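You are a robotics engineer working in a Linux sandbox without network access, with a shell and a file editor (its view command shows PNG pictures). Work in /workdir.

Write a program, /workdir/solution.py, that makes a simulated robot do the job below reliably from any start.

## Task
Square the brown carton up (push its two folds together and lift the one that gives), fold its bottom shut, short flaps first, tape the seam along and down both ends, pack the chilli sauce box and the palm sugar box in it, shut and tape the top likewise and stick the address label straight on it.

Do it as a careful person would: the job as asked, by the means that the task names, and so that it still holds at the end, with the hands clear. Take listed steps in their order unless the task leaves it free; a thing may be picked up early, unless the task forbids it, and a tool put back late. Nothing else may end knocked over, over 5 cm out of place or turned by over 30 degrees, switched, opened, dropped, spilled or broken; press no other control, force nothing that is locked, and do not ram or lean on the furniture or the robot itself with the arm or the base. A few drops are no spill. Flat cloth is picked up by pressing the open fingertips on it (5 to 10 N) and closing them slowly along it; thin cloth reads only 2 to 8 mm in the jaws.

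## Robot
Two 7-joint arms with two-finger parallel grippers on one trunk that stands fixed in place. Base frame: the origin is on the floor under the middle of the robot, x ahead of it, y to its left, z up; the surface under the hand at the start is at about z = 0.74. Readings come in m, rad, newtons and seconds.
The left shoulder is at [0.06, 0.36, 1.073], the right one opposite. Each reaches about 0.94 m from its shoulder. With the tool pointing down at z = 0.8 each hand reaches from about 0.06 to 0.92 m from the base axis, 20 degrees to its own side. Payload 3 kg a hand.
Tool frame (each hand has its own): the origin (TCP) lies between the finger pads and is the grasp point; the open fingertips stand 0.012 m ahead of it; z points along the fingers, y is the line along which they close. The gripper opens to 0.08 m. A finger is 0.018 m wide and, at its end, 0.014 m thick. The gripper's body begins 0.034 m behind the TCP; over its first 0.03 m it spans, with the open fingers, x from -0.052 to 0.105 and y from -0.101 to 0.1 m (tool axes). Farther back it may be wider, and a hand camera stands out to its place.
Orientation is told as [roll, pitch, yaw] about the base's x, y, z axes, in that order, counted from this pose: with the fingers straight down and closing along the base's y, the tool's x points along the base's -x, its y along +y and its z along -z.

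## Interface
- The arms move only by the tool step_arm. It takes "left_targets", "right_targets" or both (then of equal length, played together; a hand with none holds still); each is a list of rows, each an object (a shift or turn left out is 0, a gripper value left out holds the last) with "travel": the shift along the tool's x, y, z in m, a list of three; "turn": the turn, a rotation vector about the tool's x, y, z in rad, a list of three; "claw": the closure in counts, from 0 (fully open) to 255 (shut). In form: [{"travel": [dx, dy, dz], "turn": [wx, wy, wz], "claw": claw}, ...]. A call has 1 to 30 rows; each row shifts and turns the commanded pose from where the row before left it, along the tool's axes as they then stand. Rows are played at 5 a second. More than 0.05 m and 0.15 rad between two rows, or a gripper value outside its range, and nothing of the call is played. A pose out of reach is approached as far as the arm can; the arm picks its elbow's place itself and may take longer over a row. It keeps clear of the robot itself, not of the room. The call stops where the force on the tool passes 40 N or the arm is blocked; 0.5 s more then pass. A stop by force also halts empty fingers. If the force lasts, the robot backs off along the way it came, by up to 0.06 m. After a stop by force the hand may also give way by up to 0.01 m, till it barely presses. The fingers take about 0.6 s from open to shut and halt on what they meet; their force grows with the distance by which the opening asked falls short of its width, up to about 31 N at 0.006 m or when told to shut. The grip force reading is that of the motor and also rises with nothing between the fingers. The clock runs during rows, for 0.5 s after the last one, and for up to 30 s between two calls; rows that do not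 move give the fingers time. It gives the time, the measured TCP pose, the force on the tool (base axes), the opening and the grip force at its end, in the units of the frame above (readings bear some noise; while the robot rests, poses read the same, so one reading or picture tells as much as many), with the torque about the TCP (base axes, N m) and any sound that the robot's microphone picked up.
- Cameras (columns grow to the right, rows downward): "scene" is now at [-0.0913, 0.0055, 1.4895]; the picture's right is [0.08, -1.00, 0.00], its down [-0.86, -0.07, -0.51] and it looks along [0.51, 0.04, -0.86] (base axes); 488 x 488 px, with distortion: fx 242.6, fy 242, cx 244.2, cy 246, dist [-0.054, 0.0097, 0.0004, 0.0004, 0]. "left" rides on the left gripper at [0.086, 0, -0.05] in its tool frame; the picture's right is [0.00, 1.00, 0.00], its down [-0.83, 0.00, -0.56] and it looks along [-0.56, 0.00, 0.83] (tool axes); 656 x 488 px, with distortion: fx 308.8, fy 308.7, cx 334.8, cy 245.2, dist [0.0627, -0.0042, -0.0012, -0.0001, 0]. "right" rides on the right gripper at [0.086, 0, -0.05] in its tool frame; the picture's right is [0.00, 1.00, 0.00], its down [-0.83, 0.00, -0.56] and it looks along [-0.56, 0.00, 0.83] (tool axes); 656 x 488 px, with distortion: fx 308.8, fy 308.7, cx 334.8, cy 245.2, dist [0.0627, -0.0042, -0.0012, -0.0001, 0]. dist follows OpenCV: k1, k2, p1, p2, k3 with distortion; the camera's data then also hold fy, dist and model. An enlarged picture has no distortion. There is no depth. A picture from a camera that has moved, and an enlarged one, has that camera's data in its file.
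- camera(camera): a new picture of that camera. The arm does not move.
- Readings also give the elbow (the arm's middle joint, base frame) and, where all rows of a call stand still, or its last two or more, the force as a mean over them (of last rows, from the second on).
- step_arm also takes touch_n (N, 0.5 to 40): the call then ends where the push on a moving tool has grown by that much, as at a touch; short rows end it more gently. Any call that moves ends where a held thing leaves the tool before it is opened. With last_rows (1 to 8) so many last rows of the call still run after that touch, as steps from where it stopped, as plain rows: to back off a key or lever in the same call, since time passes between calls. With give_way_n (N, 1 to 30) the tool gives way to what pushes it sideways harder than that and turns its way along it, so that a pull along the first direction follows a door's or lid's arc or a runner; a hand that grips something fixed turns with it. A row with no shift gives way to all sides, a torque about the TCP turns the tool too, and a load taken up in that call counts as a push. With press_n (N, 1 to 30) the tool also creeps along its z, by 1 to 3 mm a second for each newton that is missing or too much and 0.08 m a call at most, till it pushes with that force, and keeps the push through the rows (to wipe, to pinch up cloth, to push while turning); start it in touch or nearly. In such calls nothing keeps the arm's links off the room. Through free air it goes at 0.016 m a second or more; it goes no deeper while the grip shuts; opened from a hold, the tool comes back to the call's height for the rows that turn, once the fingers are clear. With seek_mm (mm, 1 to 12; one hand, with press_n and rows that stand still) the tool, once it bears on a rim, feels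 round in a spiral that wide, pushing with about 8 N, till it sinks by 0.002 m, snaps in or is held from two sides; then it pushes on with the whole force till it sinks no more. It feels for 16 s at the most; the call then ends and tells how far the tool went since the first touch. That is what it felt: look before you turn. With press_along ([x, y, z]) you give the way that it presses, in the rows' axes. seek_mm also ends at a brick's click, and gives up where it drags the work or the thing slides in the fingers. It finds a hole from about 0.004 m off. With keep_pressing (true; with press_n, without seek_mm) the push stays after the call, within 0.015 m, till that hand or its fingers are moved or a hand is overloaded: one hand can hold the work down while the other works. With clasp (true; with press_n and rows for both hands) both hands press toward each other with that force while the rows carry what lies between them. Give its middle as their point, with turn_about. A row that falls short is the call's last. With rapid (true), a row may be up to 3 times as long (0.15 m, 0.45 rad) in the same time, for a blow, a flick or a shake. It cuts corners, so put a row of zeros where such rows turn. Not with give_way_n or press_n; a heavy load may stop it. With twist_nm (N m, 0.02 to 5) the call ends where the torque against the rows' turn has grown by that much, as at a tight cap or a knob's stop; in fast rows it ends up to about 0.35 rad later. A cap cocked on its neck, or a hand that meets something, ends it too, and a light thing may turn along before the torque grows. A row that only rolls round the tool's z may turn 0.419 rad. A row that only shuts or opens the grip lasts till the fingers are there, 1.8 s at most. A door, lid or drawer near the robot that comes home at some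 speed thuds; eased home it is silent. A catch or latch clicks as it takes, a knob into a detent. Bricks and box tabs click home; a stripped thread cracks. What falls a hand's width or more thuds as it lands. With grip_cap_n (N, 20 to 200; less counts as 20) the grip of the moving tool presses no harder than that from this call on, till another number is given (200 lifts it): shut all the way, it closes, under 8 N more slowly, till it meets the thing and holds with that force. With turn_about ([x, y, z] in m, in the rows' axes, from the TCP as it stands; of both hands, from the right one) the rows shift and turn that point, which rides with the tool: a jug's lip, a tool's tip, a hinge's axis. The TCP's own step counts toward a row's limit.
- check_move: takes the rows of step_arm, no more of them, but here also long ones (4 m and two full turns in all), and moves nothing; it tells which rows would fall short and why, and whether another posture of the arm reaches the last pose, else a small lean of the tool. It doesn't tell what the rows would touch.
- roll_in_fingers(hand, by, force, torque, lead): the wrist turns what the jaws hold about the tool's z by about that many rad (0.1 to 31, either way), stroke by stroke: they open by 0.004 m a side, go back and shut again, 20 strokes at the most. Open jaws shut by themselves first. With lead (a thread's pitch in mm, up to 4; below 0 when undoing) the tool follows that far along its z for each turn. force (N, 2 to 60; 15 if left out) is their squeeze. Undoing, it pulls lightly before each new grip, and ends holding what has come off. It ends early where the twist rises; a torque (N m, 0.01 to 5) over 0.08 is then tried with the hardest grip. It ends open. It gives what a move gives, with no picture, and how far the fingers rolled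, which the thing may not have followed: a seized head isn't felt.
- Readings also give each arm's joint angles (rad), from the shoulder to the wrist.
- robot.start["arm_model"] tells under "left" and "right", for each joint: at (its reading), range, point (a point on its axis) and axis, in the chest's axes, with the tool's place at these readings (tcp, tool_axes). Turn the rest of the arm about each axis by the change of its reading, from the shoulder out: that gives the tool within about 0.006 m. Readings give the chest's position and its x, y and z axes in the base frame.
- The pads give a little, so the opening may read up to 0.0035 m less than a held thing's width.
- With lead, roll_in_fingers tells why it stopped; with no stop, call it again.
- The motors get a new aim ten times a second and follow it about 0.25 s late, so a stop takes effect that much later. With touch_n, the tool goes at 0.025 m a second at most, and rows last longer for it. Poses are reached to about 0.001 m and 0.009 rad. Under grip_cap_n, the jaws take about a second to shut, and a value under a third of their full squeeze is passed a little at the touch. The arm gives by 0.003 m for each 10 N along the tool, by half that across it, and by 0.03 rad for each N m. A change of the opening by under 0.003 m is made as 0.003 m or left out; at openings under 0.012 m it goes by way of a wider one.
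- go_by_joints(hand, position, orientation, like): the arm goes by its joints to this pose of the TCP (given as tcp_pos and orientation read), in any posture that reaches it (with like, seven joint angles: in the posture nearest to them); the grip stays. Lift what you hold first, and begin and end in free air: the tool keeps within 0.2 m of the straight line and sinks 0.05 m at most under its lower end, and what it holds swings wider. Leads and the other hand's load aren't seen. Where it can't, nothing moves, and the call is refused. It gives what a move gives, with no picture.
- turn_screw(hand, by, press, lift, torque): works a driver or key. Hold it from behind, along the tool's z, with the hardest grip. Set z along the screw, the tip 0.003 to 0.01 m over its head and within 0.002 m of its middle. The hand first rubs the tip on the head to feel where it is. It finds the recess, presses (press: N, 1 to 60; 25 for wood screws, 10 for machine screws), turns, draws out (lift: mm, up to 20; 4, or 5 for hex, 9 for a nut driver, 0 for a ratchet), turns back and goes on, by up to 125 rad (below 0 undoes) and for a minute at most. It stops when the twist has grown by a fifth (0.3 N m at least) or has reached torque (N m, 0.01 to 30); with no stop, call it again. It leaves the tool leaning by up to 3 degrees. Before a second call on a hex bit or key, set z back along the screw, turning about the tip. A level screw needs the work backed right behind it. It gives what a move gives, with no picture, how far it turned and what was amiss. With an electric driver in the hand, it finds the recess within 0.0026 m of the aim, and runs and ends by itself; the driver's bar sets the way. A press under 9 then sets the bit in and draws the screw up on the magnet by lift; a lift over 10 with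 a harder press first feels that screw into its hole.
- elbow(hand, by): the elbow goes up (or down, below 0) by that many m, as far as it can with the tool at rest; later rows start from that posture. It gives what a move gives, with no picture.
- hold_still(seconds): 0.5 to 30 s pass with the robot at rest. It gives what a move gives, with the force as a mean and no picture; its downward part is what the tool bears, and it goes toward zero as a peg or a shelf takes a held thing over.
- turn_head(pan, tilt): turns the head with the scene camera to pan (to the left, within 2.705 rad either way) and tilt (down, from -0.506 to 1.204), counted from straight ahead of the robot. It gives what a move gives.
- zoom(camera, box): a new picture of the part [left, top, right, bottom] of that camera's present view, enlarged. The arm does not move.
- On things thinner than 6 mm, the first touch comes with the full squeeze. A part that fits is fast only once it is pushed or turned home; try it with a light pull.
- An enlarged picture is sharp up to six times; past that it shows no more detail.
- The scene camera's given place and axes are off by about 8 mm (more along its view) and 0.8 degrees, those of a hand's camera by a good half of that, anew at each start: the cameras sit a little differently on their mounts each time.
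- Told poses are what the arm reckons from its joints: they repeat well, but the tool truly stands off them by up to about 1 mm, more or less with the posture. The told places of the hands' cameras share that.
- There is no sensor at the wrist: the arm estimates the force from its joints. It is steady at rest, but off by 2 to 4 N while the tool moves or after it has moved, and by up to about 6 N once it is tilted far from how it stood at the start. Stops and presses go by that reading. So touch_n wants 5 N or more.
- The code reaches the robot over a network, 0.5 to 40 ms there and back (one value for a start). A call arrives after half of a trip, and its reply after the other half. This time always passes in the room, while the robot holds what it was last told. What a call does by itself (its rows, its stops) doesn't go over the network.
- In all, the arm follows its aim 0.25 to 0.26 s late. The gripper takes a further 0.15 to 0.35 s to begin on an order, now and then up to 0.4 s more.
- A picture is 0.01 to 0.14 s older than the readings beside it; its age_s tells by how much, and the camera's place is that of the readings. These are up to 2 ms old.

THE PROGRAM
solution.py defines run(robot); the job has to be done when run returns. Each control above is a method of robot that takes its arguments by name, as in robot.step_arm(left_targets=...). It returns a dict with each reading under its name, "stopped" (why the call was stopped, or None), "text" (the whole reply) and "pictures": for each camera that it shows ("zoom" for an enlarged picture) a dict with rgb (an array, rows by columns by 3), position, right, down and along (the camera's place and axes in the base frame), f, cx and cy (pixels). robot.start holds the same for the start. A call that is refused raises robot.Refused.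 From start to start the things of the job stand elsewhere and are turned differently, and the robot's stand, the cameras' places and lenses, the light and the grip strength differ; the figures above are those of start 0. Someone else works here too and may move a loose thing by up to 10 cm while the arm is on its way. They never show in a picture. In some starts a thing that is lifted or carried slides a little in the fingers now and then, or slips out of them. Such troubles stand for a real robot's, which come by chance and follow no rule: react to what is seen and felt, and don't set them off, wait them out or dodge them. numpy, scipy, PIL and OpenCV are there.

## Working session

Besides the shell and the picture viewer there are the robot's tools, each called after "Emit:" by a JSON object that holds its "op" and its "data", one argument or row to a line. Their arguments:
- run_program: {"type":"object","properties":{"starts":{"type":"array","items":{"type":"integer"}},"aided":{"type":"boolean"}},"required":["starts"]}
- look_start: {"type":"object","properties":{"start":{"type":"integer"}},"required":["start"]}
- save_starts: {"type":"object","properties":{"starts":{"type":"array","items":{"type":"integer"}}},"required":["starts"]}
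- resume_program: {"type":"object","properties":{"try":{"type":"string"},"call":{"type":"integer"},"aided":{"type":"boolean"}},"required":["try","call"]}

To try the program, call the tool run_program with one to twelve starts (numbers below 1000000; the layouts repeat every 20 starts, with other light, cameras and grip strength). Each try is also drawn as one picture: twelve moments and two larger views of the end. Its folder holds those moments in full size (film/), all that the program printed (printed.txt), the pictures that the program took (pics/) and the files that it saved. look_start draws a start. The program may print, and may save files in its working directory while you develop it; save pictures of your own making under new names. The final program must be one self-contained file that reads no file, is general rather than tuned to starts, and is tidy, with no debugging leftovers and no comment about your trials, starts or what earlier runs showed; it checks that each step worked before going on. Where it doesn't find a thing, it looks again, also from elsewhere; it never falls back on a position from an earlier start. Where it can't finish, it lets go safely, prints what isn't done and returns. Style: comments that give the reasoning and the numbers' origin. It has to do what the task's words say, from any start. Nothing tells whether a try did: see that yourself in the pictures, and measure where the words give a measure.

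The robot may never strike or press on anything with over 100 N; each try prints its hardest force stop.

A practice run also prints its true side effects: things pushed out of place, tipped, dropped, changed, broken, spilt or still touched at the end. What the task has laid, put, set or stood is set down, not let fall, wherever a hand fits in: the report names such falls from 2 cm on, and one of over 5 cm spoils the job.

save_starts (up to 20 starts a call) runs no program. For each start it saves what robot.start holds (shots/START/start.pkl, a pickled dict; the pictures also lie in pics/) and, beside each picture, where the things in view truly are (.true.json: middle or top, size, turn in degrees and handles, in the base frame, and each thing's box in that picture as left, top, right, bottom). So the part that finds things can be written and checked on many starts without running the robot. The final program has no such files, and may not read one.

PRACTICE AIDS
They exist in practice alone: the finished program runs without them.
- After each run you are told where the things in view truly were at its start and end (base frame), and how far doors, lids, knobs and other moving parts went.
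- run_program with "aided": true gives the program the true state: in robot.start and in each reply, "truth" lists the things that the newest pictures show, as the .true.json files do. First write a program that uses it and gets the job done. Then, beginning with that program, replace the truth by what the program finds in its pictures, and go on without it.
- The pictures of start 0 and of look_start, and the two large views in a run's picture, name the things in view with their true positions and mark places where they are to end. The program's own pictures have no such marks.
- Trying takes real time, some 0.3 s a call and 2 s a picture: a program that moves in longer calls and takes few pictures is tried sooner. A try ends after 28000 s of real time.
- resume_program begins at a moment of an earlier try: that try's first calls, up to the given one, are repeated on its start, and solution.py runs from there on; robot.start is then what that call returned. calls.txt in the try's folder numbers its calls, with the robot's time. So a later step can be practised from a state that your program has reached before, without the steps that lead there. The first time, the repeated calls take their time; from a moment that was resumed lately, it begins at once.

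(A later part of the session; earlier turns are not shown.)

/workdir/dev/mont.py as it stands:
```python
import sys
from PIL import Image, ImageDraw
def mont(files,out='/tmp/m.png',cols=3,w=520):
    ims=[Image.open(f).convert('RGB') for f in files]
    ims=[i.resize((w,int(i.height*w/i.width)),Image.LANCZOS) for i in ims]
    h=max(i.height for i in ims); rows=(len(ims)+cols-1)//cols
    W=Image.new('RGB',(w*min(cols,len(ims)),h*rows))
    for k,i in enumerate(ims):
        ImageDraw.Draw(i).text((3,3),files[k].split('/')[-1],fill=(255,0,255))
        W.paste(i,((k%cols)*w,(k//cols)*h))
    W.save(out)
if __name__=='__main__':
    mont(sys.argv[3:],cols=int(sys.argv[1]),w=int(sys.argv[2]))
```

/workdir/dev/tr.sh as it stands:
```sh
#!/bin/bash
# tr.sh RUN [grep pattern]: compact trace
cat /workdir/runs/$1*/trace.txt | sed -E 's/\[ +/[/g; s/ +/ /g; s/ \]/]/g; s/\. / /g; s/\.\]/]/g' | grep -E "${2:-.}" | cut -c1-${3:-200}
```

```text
truly, at the start (base frame, m): brown carton middle [0.541, -0.046, 0.742], turned -89.0 degrees; chilli sauce box middle [0.477, 0.157, 0.775], turned -4.0 degrees; brown carton inside top [0.496, -0.046, 0.828], turned -89.0 degrees; palm sugar box middle [0.494, 0.284, 0.765], turned 49.0 degrees; address label middle [0.669, 0.27, 0.815], turned -125.0 degrees; brown carton front top flap middle [0.634, -0.044, 0.742], turned to 0.0 degrees (shut 90.0, open 0.0); brown carton back top flap middle [0.637, -0.214, 0.752], turned to 0.0 degrees (shut 90.0, open 0.0); brown carton left top flap middle [0.63, -0.009, 0.749], turned to 0.0 degrees (shut 90.0, open 0.0); brown carton back wall middle [0.543, -0.216, 0.752], turned to 178.0 degrees (shut 90.0, open 0.0); brown carton left wall middle [0.54, -0.011, 0.749], turned to 2.0 degrees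 (shut 90.0, open 0.0); label feeder middle [0.691, 0.255, 0.777], turned -125.0 degrees; brown carton left bottom flap middle [0.45, -0.012, 0.749], turned to 0.0 degrees (shut 90.0, open 0.0); brown carton front bottom flap middle [0.447, -0.047, 0.742], turned to 0.0 degrees (shut 90.0, open 0.0); leaflet middle [0.917, -0.047, 0.873], turned -90.0 degrees; brown carton back bottom flap middle [0.449, -0.217, 0.752], turned to 0.0 degrees (shut 90.0, open 0.0)
truly, at the end (base frame, m): brown carton middle [0.417, -0.06, 0.876], turned -75.0 degrees; chilli sauce box middle [0.646, 0.416, 0.775], turned 0.0 degrees; palm sugar box middle [0.511, 0.356, 0.765], turned -30.0 degrees; address label middle [0.669, 0.27, 0.815], turned -125.0 degrees; brown carton left bottom flap middle [0.478, 0.045, 0.95], turned to 51.9 degrees (shut 90.0, open 0.0); brown carton left wall middle [0.47, 0.078, 0.876], turned to 88.7 degrees (shut 90.0, open 0.0); brown carton left top flap middle [0.47, 0.078, 0.787], turned to 0.0 degrees (shut 90.0, open 0.0); brown carton front bottom flap middle [0.417, -0.06, 0.97], turned to -0.2 degrees (shut 90.0, open 0.0); brown carton back bottom flap middle [0.614, -0.012, 0.959], turned to -42.4 degrees (shut 90.0, open 0.0); label feeder middle [0.691, 0.255, 0.777], turned -125.0 degrees; red tape gun middle [0.648, -0.433, 0.769], turned 4.0 degrees; brown carton right bottom flap middle [0.524, -0.125, 0.95], turned to 51.9 degrees (shut 90.0, open 0.0)
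truly, parts that move: brown carton front top flap turns from 90 (shut) to 0 (open) degrees: 0 at the start, 0 to 1.4 on the way, 1.3 at the end; brown carton back top flap turns from 90 (shut) to 0 (open) degrees: 0 at the start, -0.1 to 1.2 on the way, 0 at the end; brown carton left top flap turns from 90 (shut) to 0 (open) degrees: 0 at the start, 0 to 0 on the way, 0 at the end; brown carton back wall turns from 90 (shut) to 0 (open) degrees: 178 at the start, 45 to 178 on the way, 91.3 at the end; brown carton left wall turns from 90 (shut) to 0 (open) degrees: 2 at the start, 2 to 135 on the way, 88.7 at the end; brown carton left bottom flap turns from 90 (shut) to 0 (open) degrees: 0 at the start, 0 to 88.7 on the way, 51.9 at the end; brown carton front bottom flap turns from 90 (shut) to 0 (open) degrees: 0 at the start, -2.1 to 0.1 on the way, -0.2 at the end; brown carton back bottom flap turns from 90 (shut) to 0 (open) degrees: 0 at the start, -87.3 to 0 on the way, -42.4 at the end
TROUBLE call 145 it found no way there; nothing moved [('<lambda>', 1454), ('shut', 1529), ('fold_near_flap', 1053), ('swing', 211)]

start 613: the program ran to its end; ended at 1254 s after 680 calls; force stops 0; side effects: none; picture: runs/112_start613/film.png
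truly, at the start (base frame, m): brown carton middle [0.564, -0.193, 0.742], turned -99.0 degrees; chilli sauce box middle [0.487, -0.001, 0.775], turned 8.0 degrees; brown carton inside top [0.52, -0.186, 0.828], turned -99.0 degrees; palm sugar box middle [0.556, 0.197, 0.765], turned 94.0 degrees; address label middle [0.651, 0.131, 0.815], turned -77.0 degrees; label feeder middle [0.677, 0.137, 0.777], turned -77.0 degrees; brown carton back bottom flap middle [0.445, -0.347, 0.752], turned to 0.0 degrees (shut 90.0, open 0.0); brown carton back wall middle [0.538, -0.361, 0.752], turned to 178.0 degrees (shut 90.0, open 0.0); brown carton front bottom flap middle [0.471, -0.179, 0.742], turned to 0.0 degrees (shut 90.0, open 0.0); brown carton left bottom flap middle [0.48, -0.145, 0.749], turned to 0.0 degrees (shut 90.0, open 0.0); brown carton left wall middle [0.569, -0.158, 0.749], turned to 2.0 degrees (shut 90.0, open 0.0); brown carton back top flap middle [0.631, -0.375, 0.752], turned to 0.0 degrees (shut 90.0, open 0.0); brown carton front top flap middle [0.657, -0.207, 0.742], turned to 0.0 degrees (shut 90.0, open 0.0); brown carton left top flap middle [0.658, -0.172, 0.749], turned to 0.0 degrees (shut 90.0, open 0.0)
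truly, at the end (base frame, m): brown carton middle [0.59, -0.08, 0.792], turned -78.0 degrees; address label middle [0.552, -0.098, 0.845], turned -167.0 degrees; red tape gun middle [0.59, -0.666, 0.769], turned 4.0 degrees; brown carton left wall middle [0.48, 0.018, 0.792], turned to 88.6 degrees (shut 90.0, open 0.0)
truly, parts that move: brown carton back bottom flap turns from 90 (shut) to 0 (open) degrees: 0 at the start, -87.1 to 90.3 on the way, 90 at the end; brown carton back wall turns from 90 (shut) to 0 (open) degrees: 178 at the start, 45.1 to 178 on the way, 91.4 at the end; brown carton front bottom flap turns from 90 (shut) to 0 (open) degrees: 0 at the start, -2 to 90.3 on the way, 90 at the end; brown carton left bottom flap turns from 90 (shut) to 0 (open) degrees: 0 at the start, 0 to 90.6 on the way, 89.7 at the end; brown carton left wall turns from 90 (shut) to 0 (open) degrees: 2 at the start, 2 to 134.9 on the way, 88.6 at the end; brown carton back top flap turns from 90 (shut) to 0 (open) degrees: 0 at the start, -88.8 to 90 on the way, 89.8 at the end; brown carton front top flap turns from 90 (shut) to 0 (open) degrees: 0 at the start, -88.9 to 90 on the way, 90 at the end; brown carton left top flap turns from 90 (shut) to 0 (open) degrees: 0 at the start, 0 to 90.1 on the way, 89.7 at the end
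SPY 184 strip fetch_gun:1573 stopped in row 16 (right hand): the held thing left the tool; the commanded pose is now the measured one []
TAPE NOT SEEN 208
SPY 218 strip fetch_gun:1573 stopped in row 19 (right hand): the held thing left the tool; the commanded pose is now the measured one []
TAPE NOT SEEN 242
SPY 321 strip fetch_gun:1573 stopped in row 6 (right hand): the held thing left the tool; the commanded pose is now the measured one []
TAPE NOT SEEN 345
SPY 451  pack_box:1366 stopped in row 3 (left hand): the held thing left the tool; the commanded pose is now the measured one []
SPY 451  pack_box:1366 ['heard: thud']
NOT PACKED 453
label slant 0.07969496141086552
done t=1254 calls 680 real 1881

start 617: the program ran to its end; ended at 1435 s after 733 calls; force stops 0; side effects: none; picture: runs/112_start617/film.png
truly, at the start (base frame, m): brown carton middle [0.567, -0.235, 0.742], turned -76.0 degrees; chilli sauce box middle [0.446, 0.065, 0.775], turned 100.0 degrees; brown carton inside top [0.524, -0.245, 0.828], turned -76.0 degrees; palm sugar box middle [0.64, 0.182, 0.765], turned 26.0 degrees; address label middle [0.64, 0.007, 0.815], turned -73.0 degrees; brown carton front bottom flap middle [0.476, -0.257, 0.742], turned to 0.0 degrees (shut 90.0, open 0.0); brown carton left bottom flap middle [0.472, -0.222, 0.749], turned to 0.0 degrees (shut 90.0, open 0.0); label feeder middle [0.665, 0.015, 0.777], turned -73.0 degrees; brown carton back bottom flap middle [0.516, -0.422, 0.752], turned to 0.0 degrees (shut 90.0, open 0.0); brown carton left wall middle [0.559, -0.201, 0.749], turned to 2.0 degrees (shut 90.0, open 0.0); brown carton back wall middle [0.607, -0.4, 0.752], turned to 178.0 degrees (shut 90.0, open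 0.0); brown carton left top flap middle [0.646, -0.179, 0.749], turned to 0.0 degrees (shut 90.0, open 0.0); brown carton front top flap middle [0.658, -0.213, 0.742], turned to 0.0 degrees (shut 90.0, open 0.0); brown carton back top flap middle [0.699, -0.378, 0.752], turned to 0.0 degrees (shut 90.0, open 0.0); jar lid middle [0.615, 0.47, 0.755], turned -90.0 degrees
truly, at the end (base frame, m): brown carton middle [0.425, -0.239, 0.792], turned 110.0 degrees; chilli sauce box middle [0.562, -0.21, 0.782], turned 110.0 degrees; brown carton inside top [0.506, -0.209, 0.748], turned 110.0 degrees; palm sugar box middle [0.48, -0.243, 0.772], turned -71.0 degrees; address label middle [0.64, 0.007, 0.815], turned -73.0 degrees; brown carton left top flap middle [0.533, -0.283, 0.839], turned to 89.7 degrees (shut 90.0, open 0.0); brown carton left wall middle [0.548, -0.324, 0.792], turned to 89.8 degrees (shut 90.0, open 0.0); brown carton front top flap middle [0.465, -0.224, 0.843], turned to 90.0 degrees (shut 90.0, open 0.0); red tape gun middle [0.583, -0.647, 0.769], turned -9.0 degrees; jar lid middle [0.615, 0.47, 0.755], turned -90.0 degrees
truly, parts that move: brown carton front bottom flap turns from 90 (shut) to 0 (open) degrees: 0 at the start, -2.6 to 90.1 on the way, 90 at the end; brown carton left bottom flap turns from 90 (shut) to 0 (open) degrees: 0 at the start, 0 to 90.1 on the way, 89.7 at the end; brown carton back bottom flap turns from 90 (shut) to 0 (open) degrees: 0 at the start, -88.4 to 90.1 on the way, 90 at the end; brown carton left wall turns from 90 (shut) to 0 (open) degrees: 2 at the start, 2 to 135 on the way, 89.8 at the end; brown carton back wall turns from 90 (shut) to 0 (open) degrees: 178 at the start, 45 to 178 on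 the way, 90.2 at the end; brown carton left top flap turns from 90 (shut) to 0 (open) degrees: 0 at the start, 0 to 90 on the way, 89.7 at the end; brown carton front top flap turns from 90 (shut) to 0 (open) degrees: 0 at the start, -88.3 to 90.2 on the way, 90 at the end; brown carton back top flap turns from 90 (shut) to 0 (open) degrees: 0 at the start, -89.2 to 90.3 on the way, 90 at the end
TAPE NOT SEEN 419
TAPE NOT SEEN 460
TAPE NOT SEEN 504
TAPE NOT SEEN 547
TAPE NOT SEEN 589
TAPE NOT SEEN 631
TAPE NOT SEEN 675
TAPE NOT SEEN 719
TROUBLE call 728 the tape does not lie along the seam [('<lambda>', 1460), ('tape', 1542), ('strip', 1566)]

start 616: the program ran to its end; ended at 955 s after 521 calls; force stops 0; side effects: none; picture: runs/112_start616/film.png
truly, at the start (base frame, m): brown carton middle [0.508, -0.203, 0.742], turned -76.0 degrees; chilli sauce box middle [0.466, 0.046, 0.775], turned 4.0 degrees; brown carton inside top [0.465, -0.213, 0.828], turned -76.0 degrees; palm sugar box middle [0.532, 0.141, 0.765], turned -6.0 degrees; address label middle [0.684, 0.076, 0.815], turned -123.0 degrees; label feeder middle [0.706, 0.062, 0.777], turned -123.0 degrees; brown carton back wall middle [0.548, -0.368, 0.752], turned to 178.0 degrees (shut 90.0, open 0.0); brown carton left wall middle [0.5, -0.169, 0.749], turned to 2.0 degrees (shut 90.0, open 0.0); brown carton back bottom flap middle [0.457, -0.39, 0.752], turned to 0.0 degrees (shut 90.0, open 0.0); brown carton front bottom flap middle [0.417, -0.225, 0.742], turned to 0.0 degrees (shut 90.0, open 0.0); brown carton left bottom flap middle [0.413, -0.19, 0.749], turned to 0.0 degrees (shut 90.0, open 0.0); brown carton back top flap middle [0.639, -0.346, 0.752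], turned to 0.0 degrees (shut 90.0, open 0.0); brown carton front top flap middle [0.6, -0.181, 0.742], turned to 0.0 degrees (shut 90.0, open 0.0); brown carton left top flap middle [0.588, -0.148, 0.749], turned to 0.0 degrees (shut 90.0, open 0.0); jar lid middle [0.615, 0.52, 0.755], turned -90.0 degrees
truly, at the end (base frame, m): brown carton middle [0.588, -0.081, 0.792], turned -72.0 degrees; palm sugar box middle [0.54, -0.078, 0.772], turned 109.0 degrees; address label middle [0.551, -0.102, 0.845], turned -161.0 degrees; red tape gun middle [0.657, -0.632, 0.769], turned 28.0 degrees
truly, parts that move: brown carton back wall turns from 90 (shut) to 0 (open) degrees: 178 at the start, 45 to 178 on the way, 91.1 at the end; brown carton left wall turns from 90 (shut) to 0 (open) degrees: 2 at the start, 2 to 135 on the way, 88.9 at the end; brown carton back bottom flap turns from 90 (shut) to 0 (open) degrees: 0 at the start, -87.4 to 90.1 on the way, 90 at the end; brown carton front bottom flap turns from 90 (shut) to 0 (open) degrees: 0 at the start, -1.6 to 90.1 on the way, 90 at the end; brown carton left bottom flap turns from 90 (shut) to 0 (open) degrees: 0 at the start, 0 to 89.8 on the way, 89.7 at the end; brown carton back top flap turns from 90 (shut) to 0 (open) degrees: 0 at the start, -89.6 to 90 on the way, 89.9 at the end; brown carton front top flap turns from 90 (shut) to 0 (open) degrees: 0 at the start, -89.7 to 90 on the way, 89.9 at the end; brown carton left top flap turns from 90 (shut) to 0 (open) degrees: 0 at the start, 0 to 89.7 on the way, 89.7 at the end
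label slant 0.22912371076910176
done t=955 calls 521 real 1436

start 600: the program ran to its end; ended at 973 s after 538 calls; force stops 0; side effects: none; picture: runs/112_start600/film.png
truly, at the start (base frame, m): chilli sauce box middle [0.462, 0.191, 0.775], turned 8.0 degrees; brown carton inside top [0.388, -0.054, 0.828], turned -68.0 degrees; palm sugar box middle [0.472, 0.337, 0.765], turned -175.0 degrees; address label middle [0.646, 0.199, 0.815], turned -116.0 degrees; brown carton left wall middle [0.417, -0.005, 0.749], turned to 2.0 degrees (shut 90.0, open 0.0); brown carton front top flap middle [0.517, -0.002, 0.742], turned to 0.0 degrees (shut 90.0, open 0.0); brown carton left top flap middle [0.5, 0.029, 0.749], turned to 0.0 degrees (shut 90.0, open 0.0); brown carton back wall middle [0.494, -0.195, 0.752], turned to 178.0 degrees (shut 90.0, open 0.0); brown carton back top flap middle [0.581, -0.16, 0.752], turned to 0.0 degrees (shut 90.0, open 0.0); brown carton front bottom flap middle [0.343, -0.073, 0.742], turned to 0.0 degrees (shut 90.0, open 0.0); brown carton left bottom flap middle [0.333, -0.039, 0.749], turned to 0.0 degrees (shut 90.0, open 0.0); brown carton back bottom flap middle [0.407, -0.23, 0.752], turned to 0.0 degrees (shut 90.0, open 0.0); label feeder middle [0.67, 0.188, 0.777], turned -116.0 degrees; leaflet middle [0.78, -0.174, 0.873], turned -93.0 degrees; jar lid middle [0.565, 0.67, 0.755], turned -90.0 degrees
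truly, at the end (base frame, m): brown carton middle [0.552, -0.058, 0.792], turned -76.0 degrees; address label middle [0.511, -0.069, 0.845], turned -166.0 degrees; red tape gun middle [0.594, -0.507, 0.769], turned 15.0 degrees; brown carton left top flap middle [0.45, -0.004, 0.839], turned to 89.7 degrees (shut 90.0, open 0.0); brown carton left wall middle [0.439, 0.038, 0.792], turned to 89.2 degrees (shut 90.0, open 0.0); label feeder middle [0.67, 0.188, 0.777], turned -116.0 degrees
truly, parts that move: brown carton left wall turns from 90 (shut) to 0 (open) degrees: 2 at the start, 2 to 135 on the way, 89.2 at the end; brown carton front top flap turns from 90 (shut) to 0 (open) degrees: 0 at the start, -89.5 to 90 on the way, 89.9 at the end; brown carton left top flap turns from 90 (shut) to 0 (open) degrees: 0 at the start, 0 to 90.3 on the way, 89.7 at the end; brown carton back wall turns from 90 (shut) to 0 (open) degrees: 178 at the start, 45 to 178 on the way, 90.8 at the end; brown carton back top flap turns from 90 (shut) to 0 (open) degrees: 0 at the start, -89.8 to 90.1 on the way, 89.9 at the end; brown carton front bottom flap turns from 90 (shut) to 0 (open) degrees: 0 at the start, -1.8 to 90 on the way, 90 at the end; brown carton left bottom flap turns from 90 (shut) to 0 (open) degrees: 0 at the start, 0 to 90.2 on the way, 89.7 at the end; brown carton back bottom flap turns from 90 (shut) to 0 (open) degrees: 0 at the start, -88.5 to 90 on the way, 90 at the end
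SPY 183 strip put_gun:1158 stopped in row 6 (right hand): the held thing left the tool; the commanded pose is now the measured one []
SPY 261 strip put_gun:1158 stopped in row 12 (right hand): the held thing left the tool; the commanded pose is now the measured one []
label slant 0.12008127753843212
done t=973 calls 538 real 1570
```

```bash
cd /workdir/dev; echo 509; ./tr.sh 112_start509 | tail -22 | cut -c1-190; echo 606; ./tr.sh 112_start606 | sed -n '/STEP 1/,$p' | cut -c1-230 | tail -32; ./tr.sh 112_start606 'work|calib'
```

```text
509
28 camera guesses pictures:673 scene
29 zoom find guesses:687 scene
# find chilli (0.4607, 0.0672, -8.6 deg) err -0.2 -0.8 0.4 0.45
30 camera guesses pictures:673 scene
31 zoom find guesses:687 scene
# find palm (0.4624, 0.2519, 46.6 deg) err 1.2 0.4 -0.4 0.99
32 zoom find guesses:681 scene
# find carton (0.5544, -0.2302, 0.1 deg) err -0.6 -0.2 0.1 1.00
# work (0.5030, -0.0800, 15.0 deg)
33 31 step grip_box approach:725 l[0.461 0.251 0.87] F[-0 1 0] w0.0800 q[-0.1 0 0.3 2.7 -0 0.5 1.1] 
34 camera grip_box approach:725 left
# approach palm (0.4637, 0.2534, 46.6 deg) err -0.8 0.2 -0.4 0.97
35 32 step park_box grip_box:1325 l[0.463 0.253 0.816] F[0 1 0] w0.0800 q[-0.1 0.2 0.3 2.7 -0.2 0.3 1.2] 
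36 34 step park_box grip_box:1327 l[0.463 0.253 0.787] F[-1 1 -0] w0.0800 q[-0 0.3 0.2 2.6 -0.3 0.2 1.3] 
37 35 step park_box grip_box:1328 l[0.463 0.253 0.787] F[-1 2 1] w0.0519 q[-0 0.3 0.2 2.6 -0.3 0.2 1.3] 
38 camera grip_box held_by_middle:1306 left
39 38 step make_room park_box:1352 l[0.468 0.3 0.802] F[-0 1 -1] w0.0020 q[-0.1 0.2 0.2 2.7 -0.2 0.3 0.3] stopped in row 12 (left hand): the force on the tool passed its limit at 40 N (the r
40 zoom :0 scene
41 40 step :0 l[0.468 0.3 0.802] F[-0 1 -1] w0.0800 q[-0.1 0.2 0.2 2.7 -0.2 0.3 0.3] 
42 42 step withdraw:242 l[0.444 0.314 1.12] F[0 2 -1] w0.0800 q[-0.1 -0.5 0.2 2.5 0.1 1.2 0] 
43 43 go_b withdraw:243 l[0.42 0.33 1.11] F[-0 0 -1] w0.0800 q[0 -0.6 0 2.6 0 1.2 0.1] 
44 44 step :0 r[0.45 -0.52 1.14] F[0 -1 -0] w0.0800 q[-0.3 -0.4 -0.1 2.3 -0 1.2 -0.4] 
606
100 137 step see_carton withdraw:242 l[0.484 0.201 1.12] F[-1 0 -2] w0.0597 q[-0.6 -0.6 0.7 2.5 1 1.2 -1.6] 
101 140 go_b see_carton withdraw:243 l[0.42 0.33 1.11] F[0 -1 -1] w0.0597 q[0.1 -0.6 -0 2.6 -0 1.2 0.1] 
102 142 step see_carton withdraw:242 r[0.564 -0.404 1.121] F[1 -0 1] w0.0600 q[-0.3 -0.1 0.2 2.1 0.1 1.2 -2.1] 
103 145 go_b see_carton withdraw:243 r[0.45 -0.52 1.14] F[0 -0 1] w0.0600 q[-0.4 -0.4 -0 2.3 0 1.2 -0.4] 
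104 zoom loc locate:742 scene
# locate opened carton (0.6129, -0.1046, 20.3 deg) err 1.9 -0.3 0.3 skew 16.4 0.88
105 148 go_b stand_bottom_up level_hands:902 l[0.548 0.071 1.05] F[-1 0 -3] w0.0597 q[-1.1 0.2 1.4 2.4 2 1 -1.1] 
106 151 go_b stand_bottom_up level_hands:902 r[0.698 -0.333 1.051] F[-2 2 -0] w0.0600 q[-0.7 1 0.6 1.2 0.8 1.9 -0.5] 
107 152 step stand_bottom_up tip_over:914 l[0.558 0.044 0.924] F[-1 0 -1] w0.0448 q[-0.6 0.7 1 2.3 2 0.9 -1.5] r[0.687 -0.305 0.924] F[-2 2 -0] w0.0448 q[-0.6 1.1 0.6 1.3 0.8 1.8 -0.7] 
108 154 step stand_bottom_up tip_over:914 l[0.564 0.025 0.875] F[-1 0 -1] w0.0448 q[-0.5 0.9 0.9 2.2 2 0.9 -1.6] r[0.68 -0.286 0.874] F[-1 1 -1] w0.0448 q[-0.6 1.2 0.5 1.3 0.8 1.7 -0.7] 
109 155 step stand_bottom_up tip_over:914 l[0.573 0.003 0.875] F[-3 2 1] w0.0445 q[-0.5 0.9 0.9 2.1 2 0.9 -1.6] r[0.672 -0.264 0.875] F[-1 0 0] w0.0452 q[-0.6 1.1 0.6 1.4 0.8 1.7 -0.7] 
110 156 step stand_bottom_up tip_over:914 l[0.575 0.001 0.875] F[-6 12 4] w0.0437 q[-0.5 0.9 0.9 2.1 2 0.8 -1.6] r[0.671 -0.261 0.876] F[2 -6 4] w0.0460 q[-0.6 1.1 0.6 1.4 0.8 1.7 -0.7] 
111 159 step stand_bottom_up tip_over:914 l[0.576 -0.003 0.885] F[-5 8 -2] w0.0448 q[-0.5 0.9 0.9 2.1 2 0.9 -1.6] r[0.67 -0.258 0.885] F[2 -6 -2] w0.0452 q[-0.6 1.1 0.6 1.4 0.8 1.7 -0.7] 
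112 163 step stand_bottom_up tip_over:923 l[0.599 0.063 0.89] F[-3 8 -1] w0.0448 q[-0.7 1 1 2.2 1.8 0.8 0.1] r[0.691 -0.192 0.89] F[1 -5 -1] w0.0448 q[-0.4 1.1 0.4 1.3 1 1.7 0.8] 
113 165 step stand_bottom_up tip_over:924 l[0.599 0.063 0.875] F[-2 9 5] w0.0448 q[-0.7 1 1 2.1 1.8 0.8 0.1] r[0.691 -0.192 0.875] F[1 -7 1] w0.0448 q[-0.4 1.1 0.4 1.3 1 1.7 0.8] 
114 167 step stand_bottom_up tip_over:927 l[0.587 0.092 0.875] F[-0 -1 -1] w0.0448 q[-0.8 1 1 2.2 1.7 0.8 0.1] r[0.701 -0.22 0.876] F[-2 2 1] w0.0448 q[-0.4 1.2 0.4 1.2 0.9 1.7 0.8] 
115 169 step see_carton withdraw:242 l[0.504 0.211 1.119] F[-1 -1 -2] w0.0448 q[-2 0.7 2 2.6 1.5 0.8 0.7] 
116 174 go_b see_carton withdraw:243 l[0.42 0.33 1.11] F[-0 -1 -1] w0.0448 q[0.1 -0.6 -0 2.6 -0 1.2 0.1] 
117 176 step see_carton withdraw:242 r[0.575 -0.37 1.119] F[-2 4 -0] w0.0448 q[-0.7 0.5 0.4 1.8 1 2.1 0.9] 
118 178 go_b see_carton withdraw:243 r[0.45 -0.52 1.14] F[0 -2 2] w0.0448 q[-0.4 -0.4 0 2.3 0 1.2 -0.4] 
119 zoom loc locate:742 scene
# locate standing on its flaps carton (0.6012, -0.0806, 19.8 deg) skew -0.1 0.98
120 184 step spread:1010 l[0.493 -0.029 1] F[-0 1 -2] w0.0399 q[0.7 0.1 0.1 2.3 0.7 0.4 -1.1] r[0.654 -0.066 1.003] F[2 0 0] w0.0000 q[0.2 0.6 0.3 1.4 0.1 1.4 -2.3] 
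121 185 step spread:1012 l[0.493 -0.029 1] F[-1 0 -2] w0.0030 q[0.7 0.1 0.1 2.3 0.7 0.4 -1.1] 
122 189 step spread:1013 l[0.494 -0.029 1] F[1 2 -0] w0.0030 q[0.7 0.1 0.1 2.3 0.7 0.3 -1.1] r[0.737 -0.035 0.97] F[-2 -0 6] w0.0000 q[0.4 1.1 0 0.5 0.2 1.7 -2.3] 
123 zoom :0 scene
124 191 step :0 l[0.493 -0.029 1] F[-1 1 -1] w0.0802 q[0.7 0.1 0.1 2.3 0.7 0.4 -1.1] 
125 193 step withdraw:242 l[0.456 0.15 1.119] F[-1 -0 -1] w0.0802 q[0.5 -0.5 -0.1 2.6 0.5 0.8 -1.1] 
126 195 go_b withdraw:243 l[0.42 0.33 1.11] F[-1 0 -1] w0.0802 q[0.1 -0.6 -0 2.6 -0 1.2 0.1] 
127 197 step :0 r[0.738 -0.035 0.97] F[1 1 2] w0.0798 q[0.4 1.1 0 0.5 0.2 1.7 -2.3] 
128 198 step withdraw:242 r[0.736 -0.036 0.98] F[0 -0 2] w0.0802 q[0.4 1.2 0 0.4 0.2 1.8 -2.3] 
129 202 go_b withdraw:243 r[0.45 -0.52 1.14] F[2 0 2] w0.0802 q[-0.4 -0.4 -0 2.3 -0 1.2 -0.4] 
9 zoom calibrate:706 scene
10 14 step calibrate look_down:664 l[0.643 -0.062 1.021] F[-1 0 -1] w0.0802 q[0.5 0.6 0.2 1.4 -0.1 1.2 -1.3] 
11 camera calibrate look_down:665 left
12 17 step calibrate look_down:664 l[0.643 -0.061 1.02] F[-1 0 -1] w0.0802 q[0.6 0.6 0 1.4 -0 1.2 0.1] 
13 camera calibrate look_down:665 left
14 20 step calibrate withdraw:242 l[0.531 0.134 1.12] F[-2 0 -2] w0.0802 q[0.5 -0.1 -0 2.1 0 1.2 -0.1] 
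15 22 go_b calibrate withdraw:243 l[0.421 0.33 1.11] F[0 0 -1] w0.0802 q[0.1 -0.6 -0 2.6 -0 1.2 0.1] 
16 25 step calibrate look_down:664 r[0.609 -0.429 1.021] F[1 -1 1] w0.0802 q[-0.2 0.1 0 2.1 -0 1 -1.3] 
17 camera calibrate look_down:665 right
18 28 step calibrate look_down:664 r[0.497 -0.412 1.02] F[0 0 1] w0.0802 q[-0.2 -0.3 0.1 2.5 0 0.9 0.1] 
19 camera calibrate look_down:665 right
20 29 step calibrate withdraw:242 r[0.473 -0.465 1.121] F[0 1 1] w0.0802 q[-0.3 -0.4 0 2.4 -0 1.2 -0] 
21 30 go_b calibrate withdraw:243 r[0.45 -0.52 1.141] F[0 -1 1] w0.0802 q[-0.4 -0.4 -0 2.3 -0 1.2 -0.4] 
22 camera calibrate:713 scene
23 zoom calibrate:714 scene
# calibrate carton (0.6773, -0.2917, -23.2 deg) err -0.6 0.3 -0.2 edges 0.466 0.372
# work (0.6010, -0.0800, 20.0 deg)
# work (0.6010, -0.0800, 20.0 deg)
# work (0.6010, -0.0800, 20.0 deg)
# work (0.6010, -0.0800, 20.0 deg)
```

```bash
cd /workdir; ls runs/112_start512/pics | grep right | tail -14 | tr '\n' ' ';  ls runs/112_start617/pics | grep right | tail -8 | tr '\n' ' '; rm -f /tmp/m.png; python3 dev/mont.py 3 520 $(ls runs/112_start512/pics/*right.png | tail -3) $(ls runs/112_start617/pics/*right.png | tail -3)
```

```text
694_right.json 694_right.png 709_right.json 709_right.png 719_right.json 719_right.png 728_right.json 728_right.png 734_right.json 734_right.png 748_right.json 748_right.png 758_right.json 758_right.png 746_right.json 746_right.png 753_right.json 753_right.png 768_right.json 768_right.png 777_right.json 777_right.png 
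```

View /tmp/m.png

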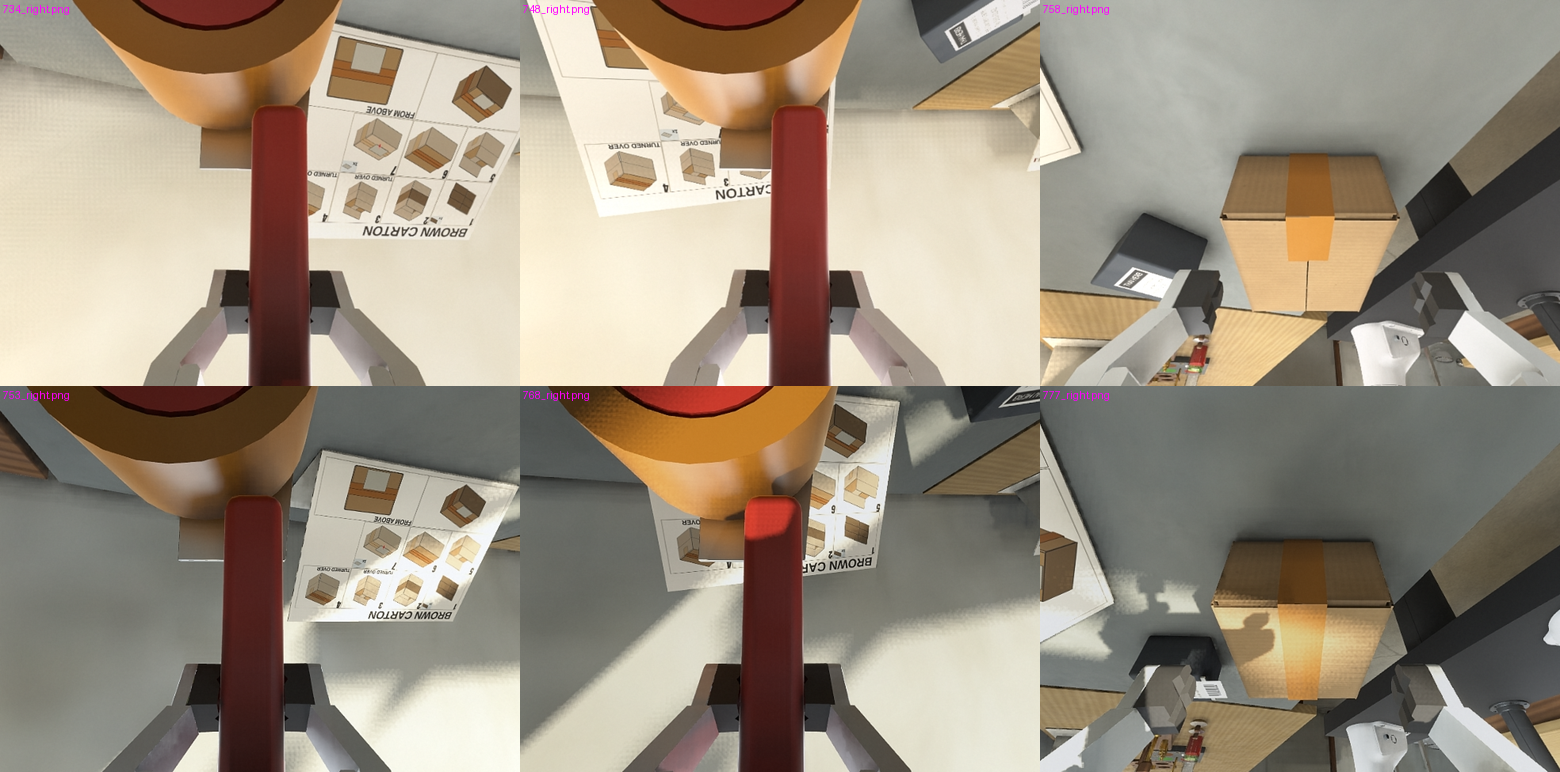

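```bash
cd /workdir/dev; echo 512; ./tr.sh 112_start512 | awk '$1>=372 && $1<=462' | grep -v 'withdraw\|camera\|zoom' | cut -c1-175 | head -75
```

```text
512
372 677 step fold_near_flap:1059 l[0.384 -0.036 0.862] F[3 -2 5] w0.0000 q[-0.5 1 1.4 2.6 -2.3 1.1 1.9] 
373 678 step fold_far_flap:1069 r[0.614 -0.114 0.894] F[-1 0 -0] w0.0598 q[-0.6 0.7 1 2 -0.5 0.8 -1.3] 
374 681 step fold_far_flap:1070 r[0.565 -0.133 0.916] F[1 2 -1] w0.0598 q[-0.8 0.6 1.2 2.2 -0.4 0.7 -1.3] 
375 682 step fold_far_flap:1070 r[0.549 -0.139 0.925] F[1 1 -2] w0.0598 q[-0.8 0.5 1.2 2.3 -0.4 0.7 -1.3] 
376 683 step fold_far_flap:1070 r[0.531 -0.145 0.929] F[2 1 -0] w0.0598 q[-0.9 0.5 1.3 2.3 -0.4 0.7 -1.3] 
377 684 step fold_far_flap:1070 r[0.508 -0.153 0.923] F[1 1 2] w0.0598 q[-1 0.4 1.4 2.4 -0.3 0.7 -1.3] 
378 686 step fold_far_flap:1070 r[0.488 -0.16 0.904] F[2 1 5] w0.0598 q[-1.1 0.4 1.4 2.5 -0.4 0.6 -1.3] 
379 687 step fold_far_flap:1070 r[0.478 -0.164 0.88] F[1 -1 6] w0.0598 q[-1 0.4 1.3 2.5 -0.4 0.5 -1.3] 
380 688 step fold_far_flap:1070 r[0.474 -0.165 0.86] F[-2 -1 7] w0.0598 q[-0.9 0.5 1.2 2.5 -0.4 0.5 -1.3] 
381 689 step fold_far_flap:1071 l[0.356 -0.024 0.899] F[2 -1 -1] w0.0000 q[-0.6 1 1.5 2.7 -2.2 1.2 1.9] 
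384 699 step fold_far_flap hold_seam:1081 l[0.418 0.002 0.948] F[1 0 -1] w0.0602 q[0.7 -0 0.1 2.5 0.4 0.3 -0.8] 
385 701 step fold_far_flap hold_seam:1083 l[0.417 0.001 0.867] F[1 -0 -2] w0.0602 q[0.6 0.2 0.2 2.5 0.7 0.1 -1.1] 
386 702 step fold_far_flap hold_seam:1084 l[0.417 0.001 0.86] F[-1 -3 5] w0.0602 q[0.6 0.2 0.3 2.5 0.7 0.1 -1.1] 
387 703 step fold_far_flap:1074 r[0.485 -0.194 0.938] F[-2 2 -1] w0.0598 q[-1.4 0.4 1.7 2.5 -0.3 0.7 -1.4] 
391 714 go_b grip_gun approach:725 r[0.484 -0.588 1.024] F[2 -0 -2] w0.0598 q[1.4 0.7 -2 2.6 1.6 1 1.3] 
392 715 step grip_gun approach:725 r[0.484 -0.588 0.914] F[1 -2 1] w0.0598 q[1 0.5 -1.6 2.6 1.9 0.8 1] 
394 716 step fetch_gun grip_gun:1147 r[0.479 -0.59 0.809] F[1 -3 0] w0.0598 q[0.6 0.7 -1.1 2.5 2.2 1 0.8] 
395 718 step fetch_gun grip_gun:1148 r[0.479 -0.59 0.774] F[-1 -2 5] w0.0598 q[0.5 0.8 -1 2.5 2.3 1 0.8] 
396 720 step fetch_gun grip_gun:1148 r[0.48 -0.59 0.774] F[-2 -3 2] w0.0220 q[0.5 0.8 -1 2.5 2.3 1 0.8] 
397 726 step strip fetch_gun:1573 r[0.66 -0.606 1.007] F[1 -2 -5] w0.0220 q[0.4 0.3 -0.7 2.2 1 0.1 -0.8] 
398 728 step strip fetch_gun:1573 r[0.648 -0.615 1.028] F[1 1 -3] w0.0220 q[0 0.2 -0.5 2.1 1.3 0.7 -1.8] 
400 731 step lay_strip roll:1219 r[0.573 -0.447 0.889] F[-4 -2 -1] w0.0220 q[-0 0.4 -0.5 2.3 1.6 1.4 -1.5] 
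401 733 step lay_strip roll:1219 r[0.57 -0.438 0.889] F[-3 -2 -2] w0.0220 q[-0 0.4 -0.5 2.3 1.6 1.4 -1.5] 
402 734 step lay_strip roll:1219 r[0.569 -0.437 0.888] F[-2 -2 -2] w0.0220 q[-0 0.4 -0.5 2.3 1.6 1.4 -1.5] 
403 735 step lay_strip roll:1219 r[0.569 -0.435 0.888] F[-2 -3 -2] w0.0220 q[-0 0.4 -0.5 2.3 1.6 1.4 -1.5] 
404 735 step lay_strip roll:1219 r[0.569 -0.435 0.888] F[-1 -4 -2] w0.0220 q[0 0.4 -0.5 2.3 1.6 1.4 -1.5] 
405 736 step lay_strip roll:1219 r[0.568 -0.435 0.888] F[-1 -6 -2] w0.0220 q[0 0.4 -0.5 2.3 1.6 1.4 -1.5] heard: rip
406 739 step lay_strip roll:1219 r[0.568 -0.434 0.928] F[-2 -5 -4] w0.0220 q[0 0.3 -0.5 2.3 1.5 1.4 -1.4] heard: rip
407 744 step lay_strip roll:1219 r[0.488 -0.21 1.102] F[-0 -2 -4] w0.0220 q[0 -0.6 0.5 2.8 0.9 0.1 -0.7] heard: rip
408 745 step lay_strip roll:1219 r[0.487 -0.209 1.099] F[-1 -3 7] w0.0220 q[0 -0.5 0.5 2.8 0.9 0 -0.7] 
409 747 step lay_strip roll:1219 r[0.47 -0.16 1.099] F[-1 -4 7] w0.0220 q[-0.1 -0.6 0.7 2.8 0.9 0 -0.5] heard: rip
410 750 step strip lay_strip:1245 l[0.324 0.263 0.96] F[0 -1 -1] w0.0602 q[-0.9 -1.7 1.1 3 1.5 1.9 -1.9] 
411 751 step strip lay_strip:1249 r[0.477 -0.179 1.124] F[0 -1 -5] w0.0220 q[-0.1 -0.7 0.7 2.8 0.9 0.2 -0.6] 
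412 754 step lay_strip roll:1219 r[0.539 -0.349 1.113] F[-0 -0 -4] w0.0220 q[0.1 -0.5 -0 2.6 1.1 0.4 -1.1] heard: snap
414 760 step strip put_gun:1158 r[0.623 -0.685 0.963] F[1 1 -4] w0.0220 q[0.5 0.8 -1.2 1.8 0.7 1 0.8] 
415 764 step strip put_gun:1158 r[0.478 -0.591 0.774] F[1 -1 3] w0.0220 q[0.5 0.7 -0.9 2.5 2.2 1 0.7] 
416 766 step strip tidy_gun:1577 r[0.478 -0.591 0.774] F[0 -2 4] w0.0801 q[0.5 0.7 -0.9 2.5 2.3 1 0.7] 
421 777 step strip tape_lies:1255 r[0.522 -0.29 0.963] F[-2 -0 -1] w0.0801 q[0.2 -0.1 -0.1 2.4 0.2 0.8 -2] 
425 784 step strip hold_seam:1081 l[0.416 0 0.948] F[-1 -3 -0] w0.0602 q[-0.8 -1.4 1.4 2.4 1.7 1.4 -1.4] 
426 785 step strip hold_seam:1083 l[0.416 0.001 0.866] F[-1 -2 -0] w0.0602 q[-0.9 -1.4 1.6 2.4 1.9 1.3 -1.5] 
427 787 step strip hold_seam:1084 l[0.416 0.001 0.859] F[-0 -3 2] w0.0605 q[-0.9 -1.4 1.7 2.4 1.9 1.3 -1.5] 
428 787 step hold_seam bear_down:1025 l[0.416 0.001 0.859] F[-1 -3 6] w0.0605 q[-0.9 -1.4 1.7 2.4 1.9 1.3 -1.5] 
429 788 step hold_seam bear_down:1025 l[0.416 0.001 0.859] F[-1 -1 8] w0.0605 q[-0.9 -1.4 1.7 2.4 1.9 1.3 -1.5] 
430 793 go_b grip_gun approach:725 r[0.484 -0.588 1.024] F[3 -1 -1] w0.0801 q[1.4 0.7 -2 2.6 1.6 1 1.3] 
431 794 step grip_gun approach:725 r[0.485 -0.588 0.914] F[1 -0 2] w0.0598 q[1 0.5 -1.6 2.6 1.9 0.8 1] 
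433 795 step fetch_gun grip_gun:1147 r[0.48 -0.59 0.808] F[1 -1 2] w0.0598 q[0.6 0.7 -1.1 2.5 2.2 1 0.8] 
434 797 step fetch_gun grip_gun:1148 r[0.479 -0.59 0.775] F[1 -2 4] w0.0598 q[0.5 0.8 -1 2.5 2.3 1 0.8] 
435 798 step fetch_gun grip_gun:1148 r[0.48 -0.59 0.774] F[0 -1 2] w0.0220 q[0.5 0.8 -1 2.5 2.3 1 0.8] 
436 805 step strip fetch_gun:1573 r[0.66 -0.607 1.008] F[1 0 -4] w0.0220 q[0.4 0.3 -0.7 2.2 1 0.1 -0.8] 
437 807 step strip fetch_gun:1573 r[0.648 -0.615 1.029] F[1 -1 -5] w0.0220 q[-0 0.2 -0.5 2.1 1.3 0.7 -1.8] 
439 810 step lay_strip roll:1219 r[0.574 -0.447 0.889] F[-2 -2 -4] w0.0220 q[-0 0.4 -0.5 2.3 1.6 1.4 -1.5] 
440 812 step lay_strip roll:1219 r[0.57 -0.439 0.889] F[-2 -2 -2] w0.0220 q[-0 0.4 -0.5 2.3 1.6 1.4 -1.5] 
441 813 step lay_strip roll:1219 r[0.57 -0.438 0.888] F[-2 -2 -2] w0.0220 q[-0 0.4 -0.5 2.3 1.6 1.4 -1.5] 
442 813 step lay_strip roll:1219 r[0.569 -0.436 0.888] F[-2 -2 -2] w0.0220 q[-0 0.4 -0.5 2.3 1.6 1.4 -1.5] 
443 814 step lay_strip roll:1219 r[0.568 -0.435 0.889] F[-2 -2 -2] w0.0220 q[-0 0.4 -0.5 2.3 1.6 1.4 -1.5] 
444 815 step lay_strip roll:1219 r[0.568 -0.434 0.889] F[-2 -4 -1] w0.0220 q[0 0.4 -0.5 2.3 1.6 1.4 -1.5] 
445 816 step lay_strip roll:1219 r[0.568 -0.434 0.888] F[-1 -6 -1] w0.0220 q[0 0.4 -0.5 2.3 1.6 1.4 -1.5] heard: rip
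446 818 step lay_strip roll:1219 r[0.567 -0.433 0.928] F[-2 -6 -5] w0.0220 q[0 0.3 -0.5 2.4 1.5 1.4 -1.4] heard: rip, rip
447 823 step lay_strip roll:1219 r[0.488 -0.209 1.102] F[2 -2 -5] w0.0220 q[-0 -0.6 0.5 2.8 0.9 0.1 -0.7] heard: rip
448 825 step lay_strip roll:1219 r[0.488 -0.209 1.098] F[1 0 10] w0.0220 q[0 -0.5 0.5 2.8 1 0 -0.7] 
449 826 step lay_strip roll:1219 r[0.471 -0.16 1.098] F[1 -5 10] w0.0220 q[-0.1 -0.6 0.7 2.8 0.9 0 -0.5] heard: rip
450 829 step strip lay_strip:1245 l[0.323 0.266 0.961] F[1 -1 -2] w0.0602 q[-0.9 -1.7 1.1 3 1.5 1.9 -1.9] heard: rip
451 830 step strip lay_strip:1249 r[0.479 -0.179 1.123] F[0 -1 -4] w0.0220 q[-0.1 -0.7 0.7 2.8 0.9 0.2 -0.6] 
452 833 step lay_strip roll:1219 r[0.539 -0.35 1.113] F[-1 -1 -2] w0.0220 q[0.1 -0.5 -0 2.6 1.1 0.4 -1.1] heard: snap
454 839 step strip put_gun:1158 r[0.624 -0.684 0.962] F[-0 3 -6] w0.0220 q[0.5 0.8 -1.2 1.8 0.7 1 0.8] 
455 843 step strip put_gun:1158 r[0.48 -0.591 0.775] F[-1 -2 2] w0.0220 q[0.5 0.7 -0.9 2.5 2.3 1 0.7] 
456 845 step strip tidy_gun:1577 r[0.481 -0.591 0.775] F[0 0 0] w0.0801 q[0.5 0.7 -0.9 2.5 2.3 1 0.7] 
461 857 step strip tape_lies:1255 r[0.521 -0.289 0.962] F[-2 0 0] w0.0801 q[0.2 -0.1 -0.1 2.4 0.2 0.8 -2] 
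```

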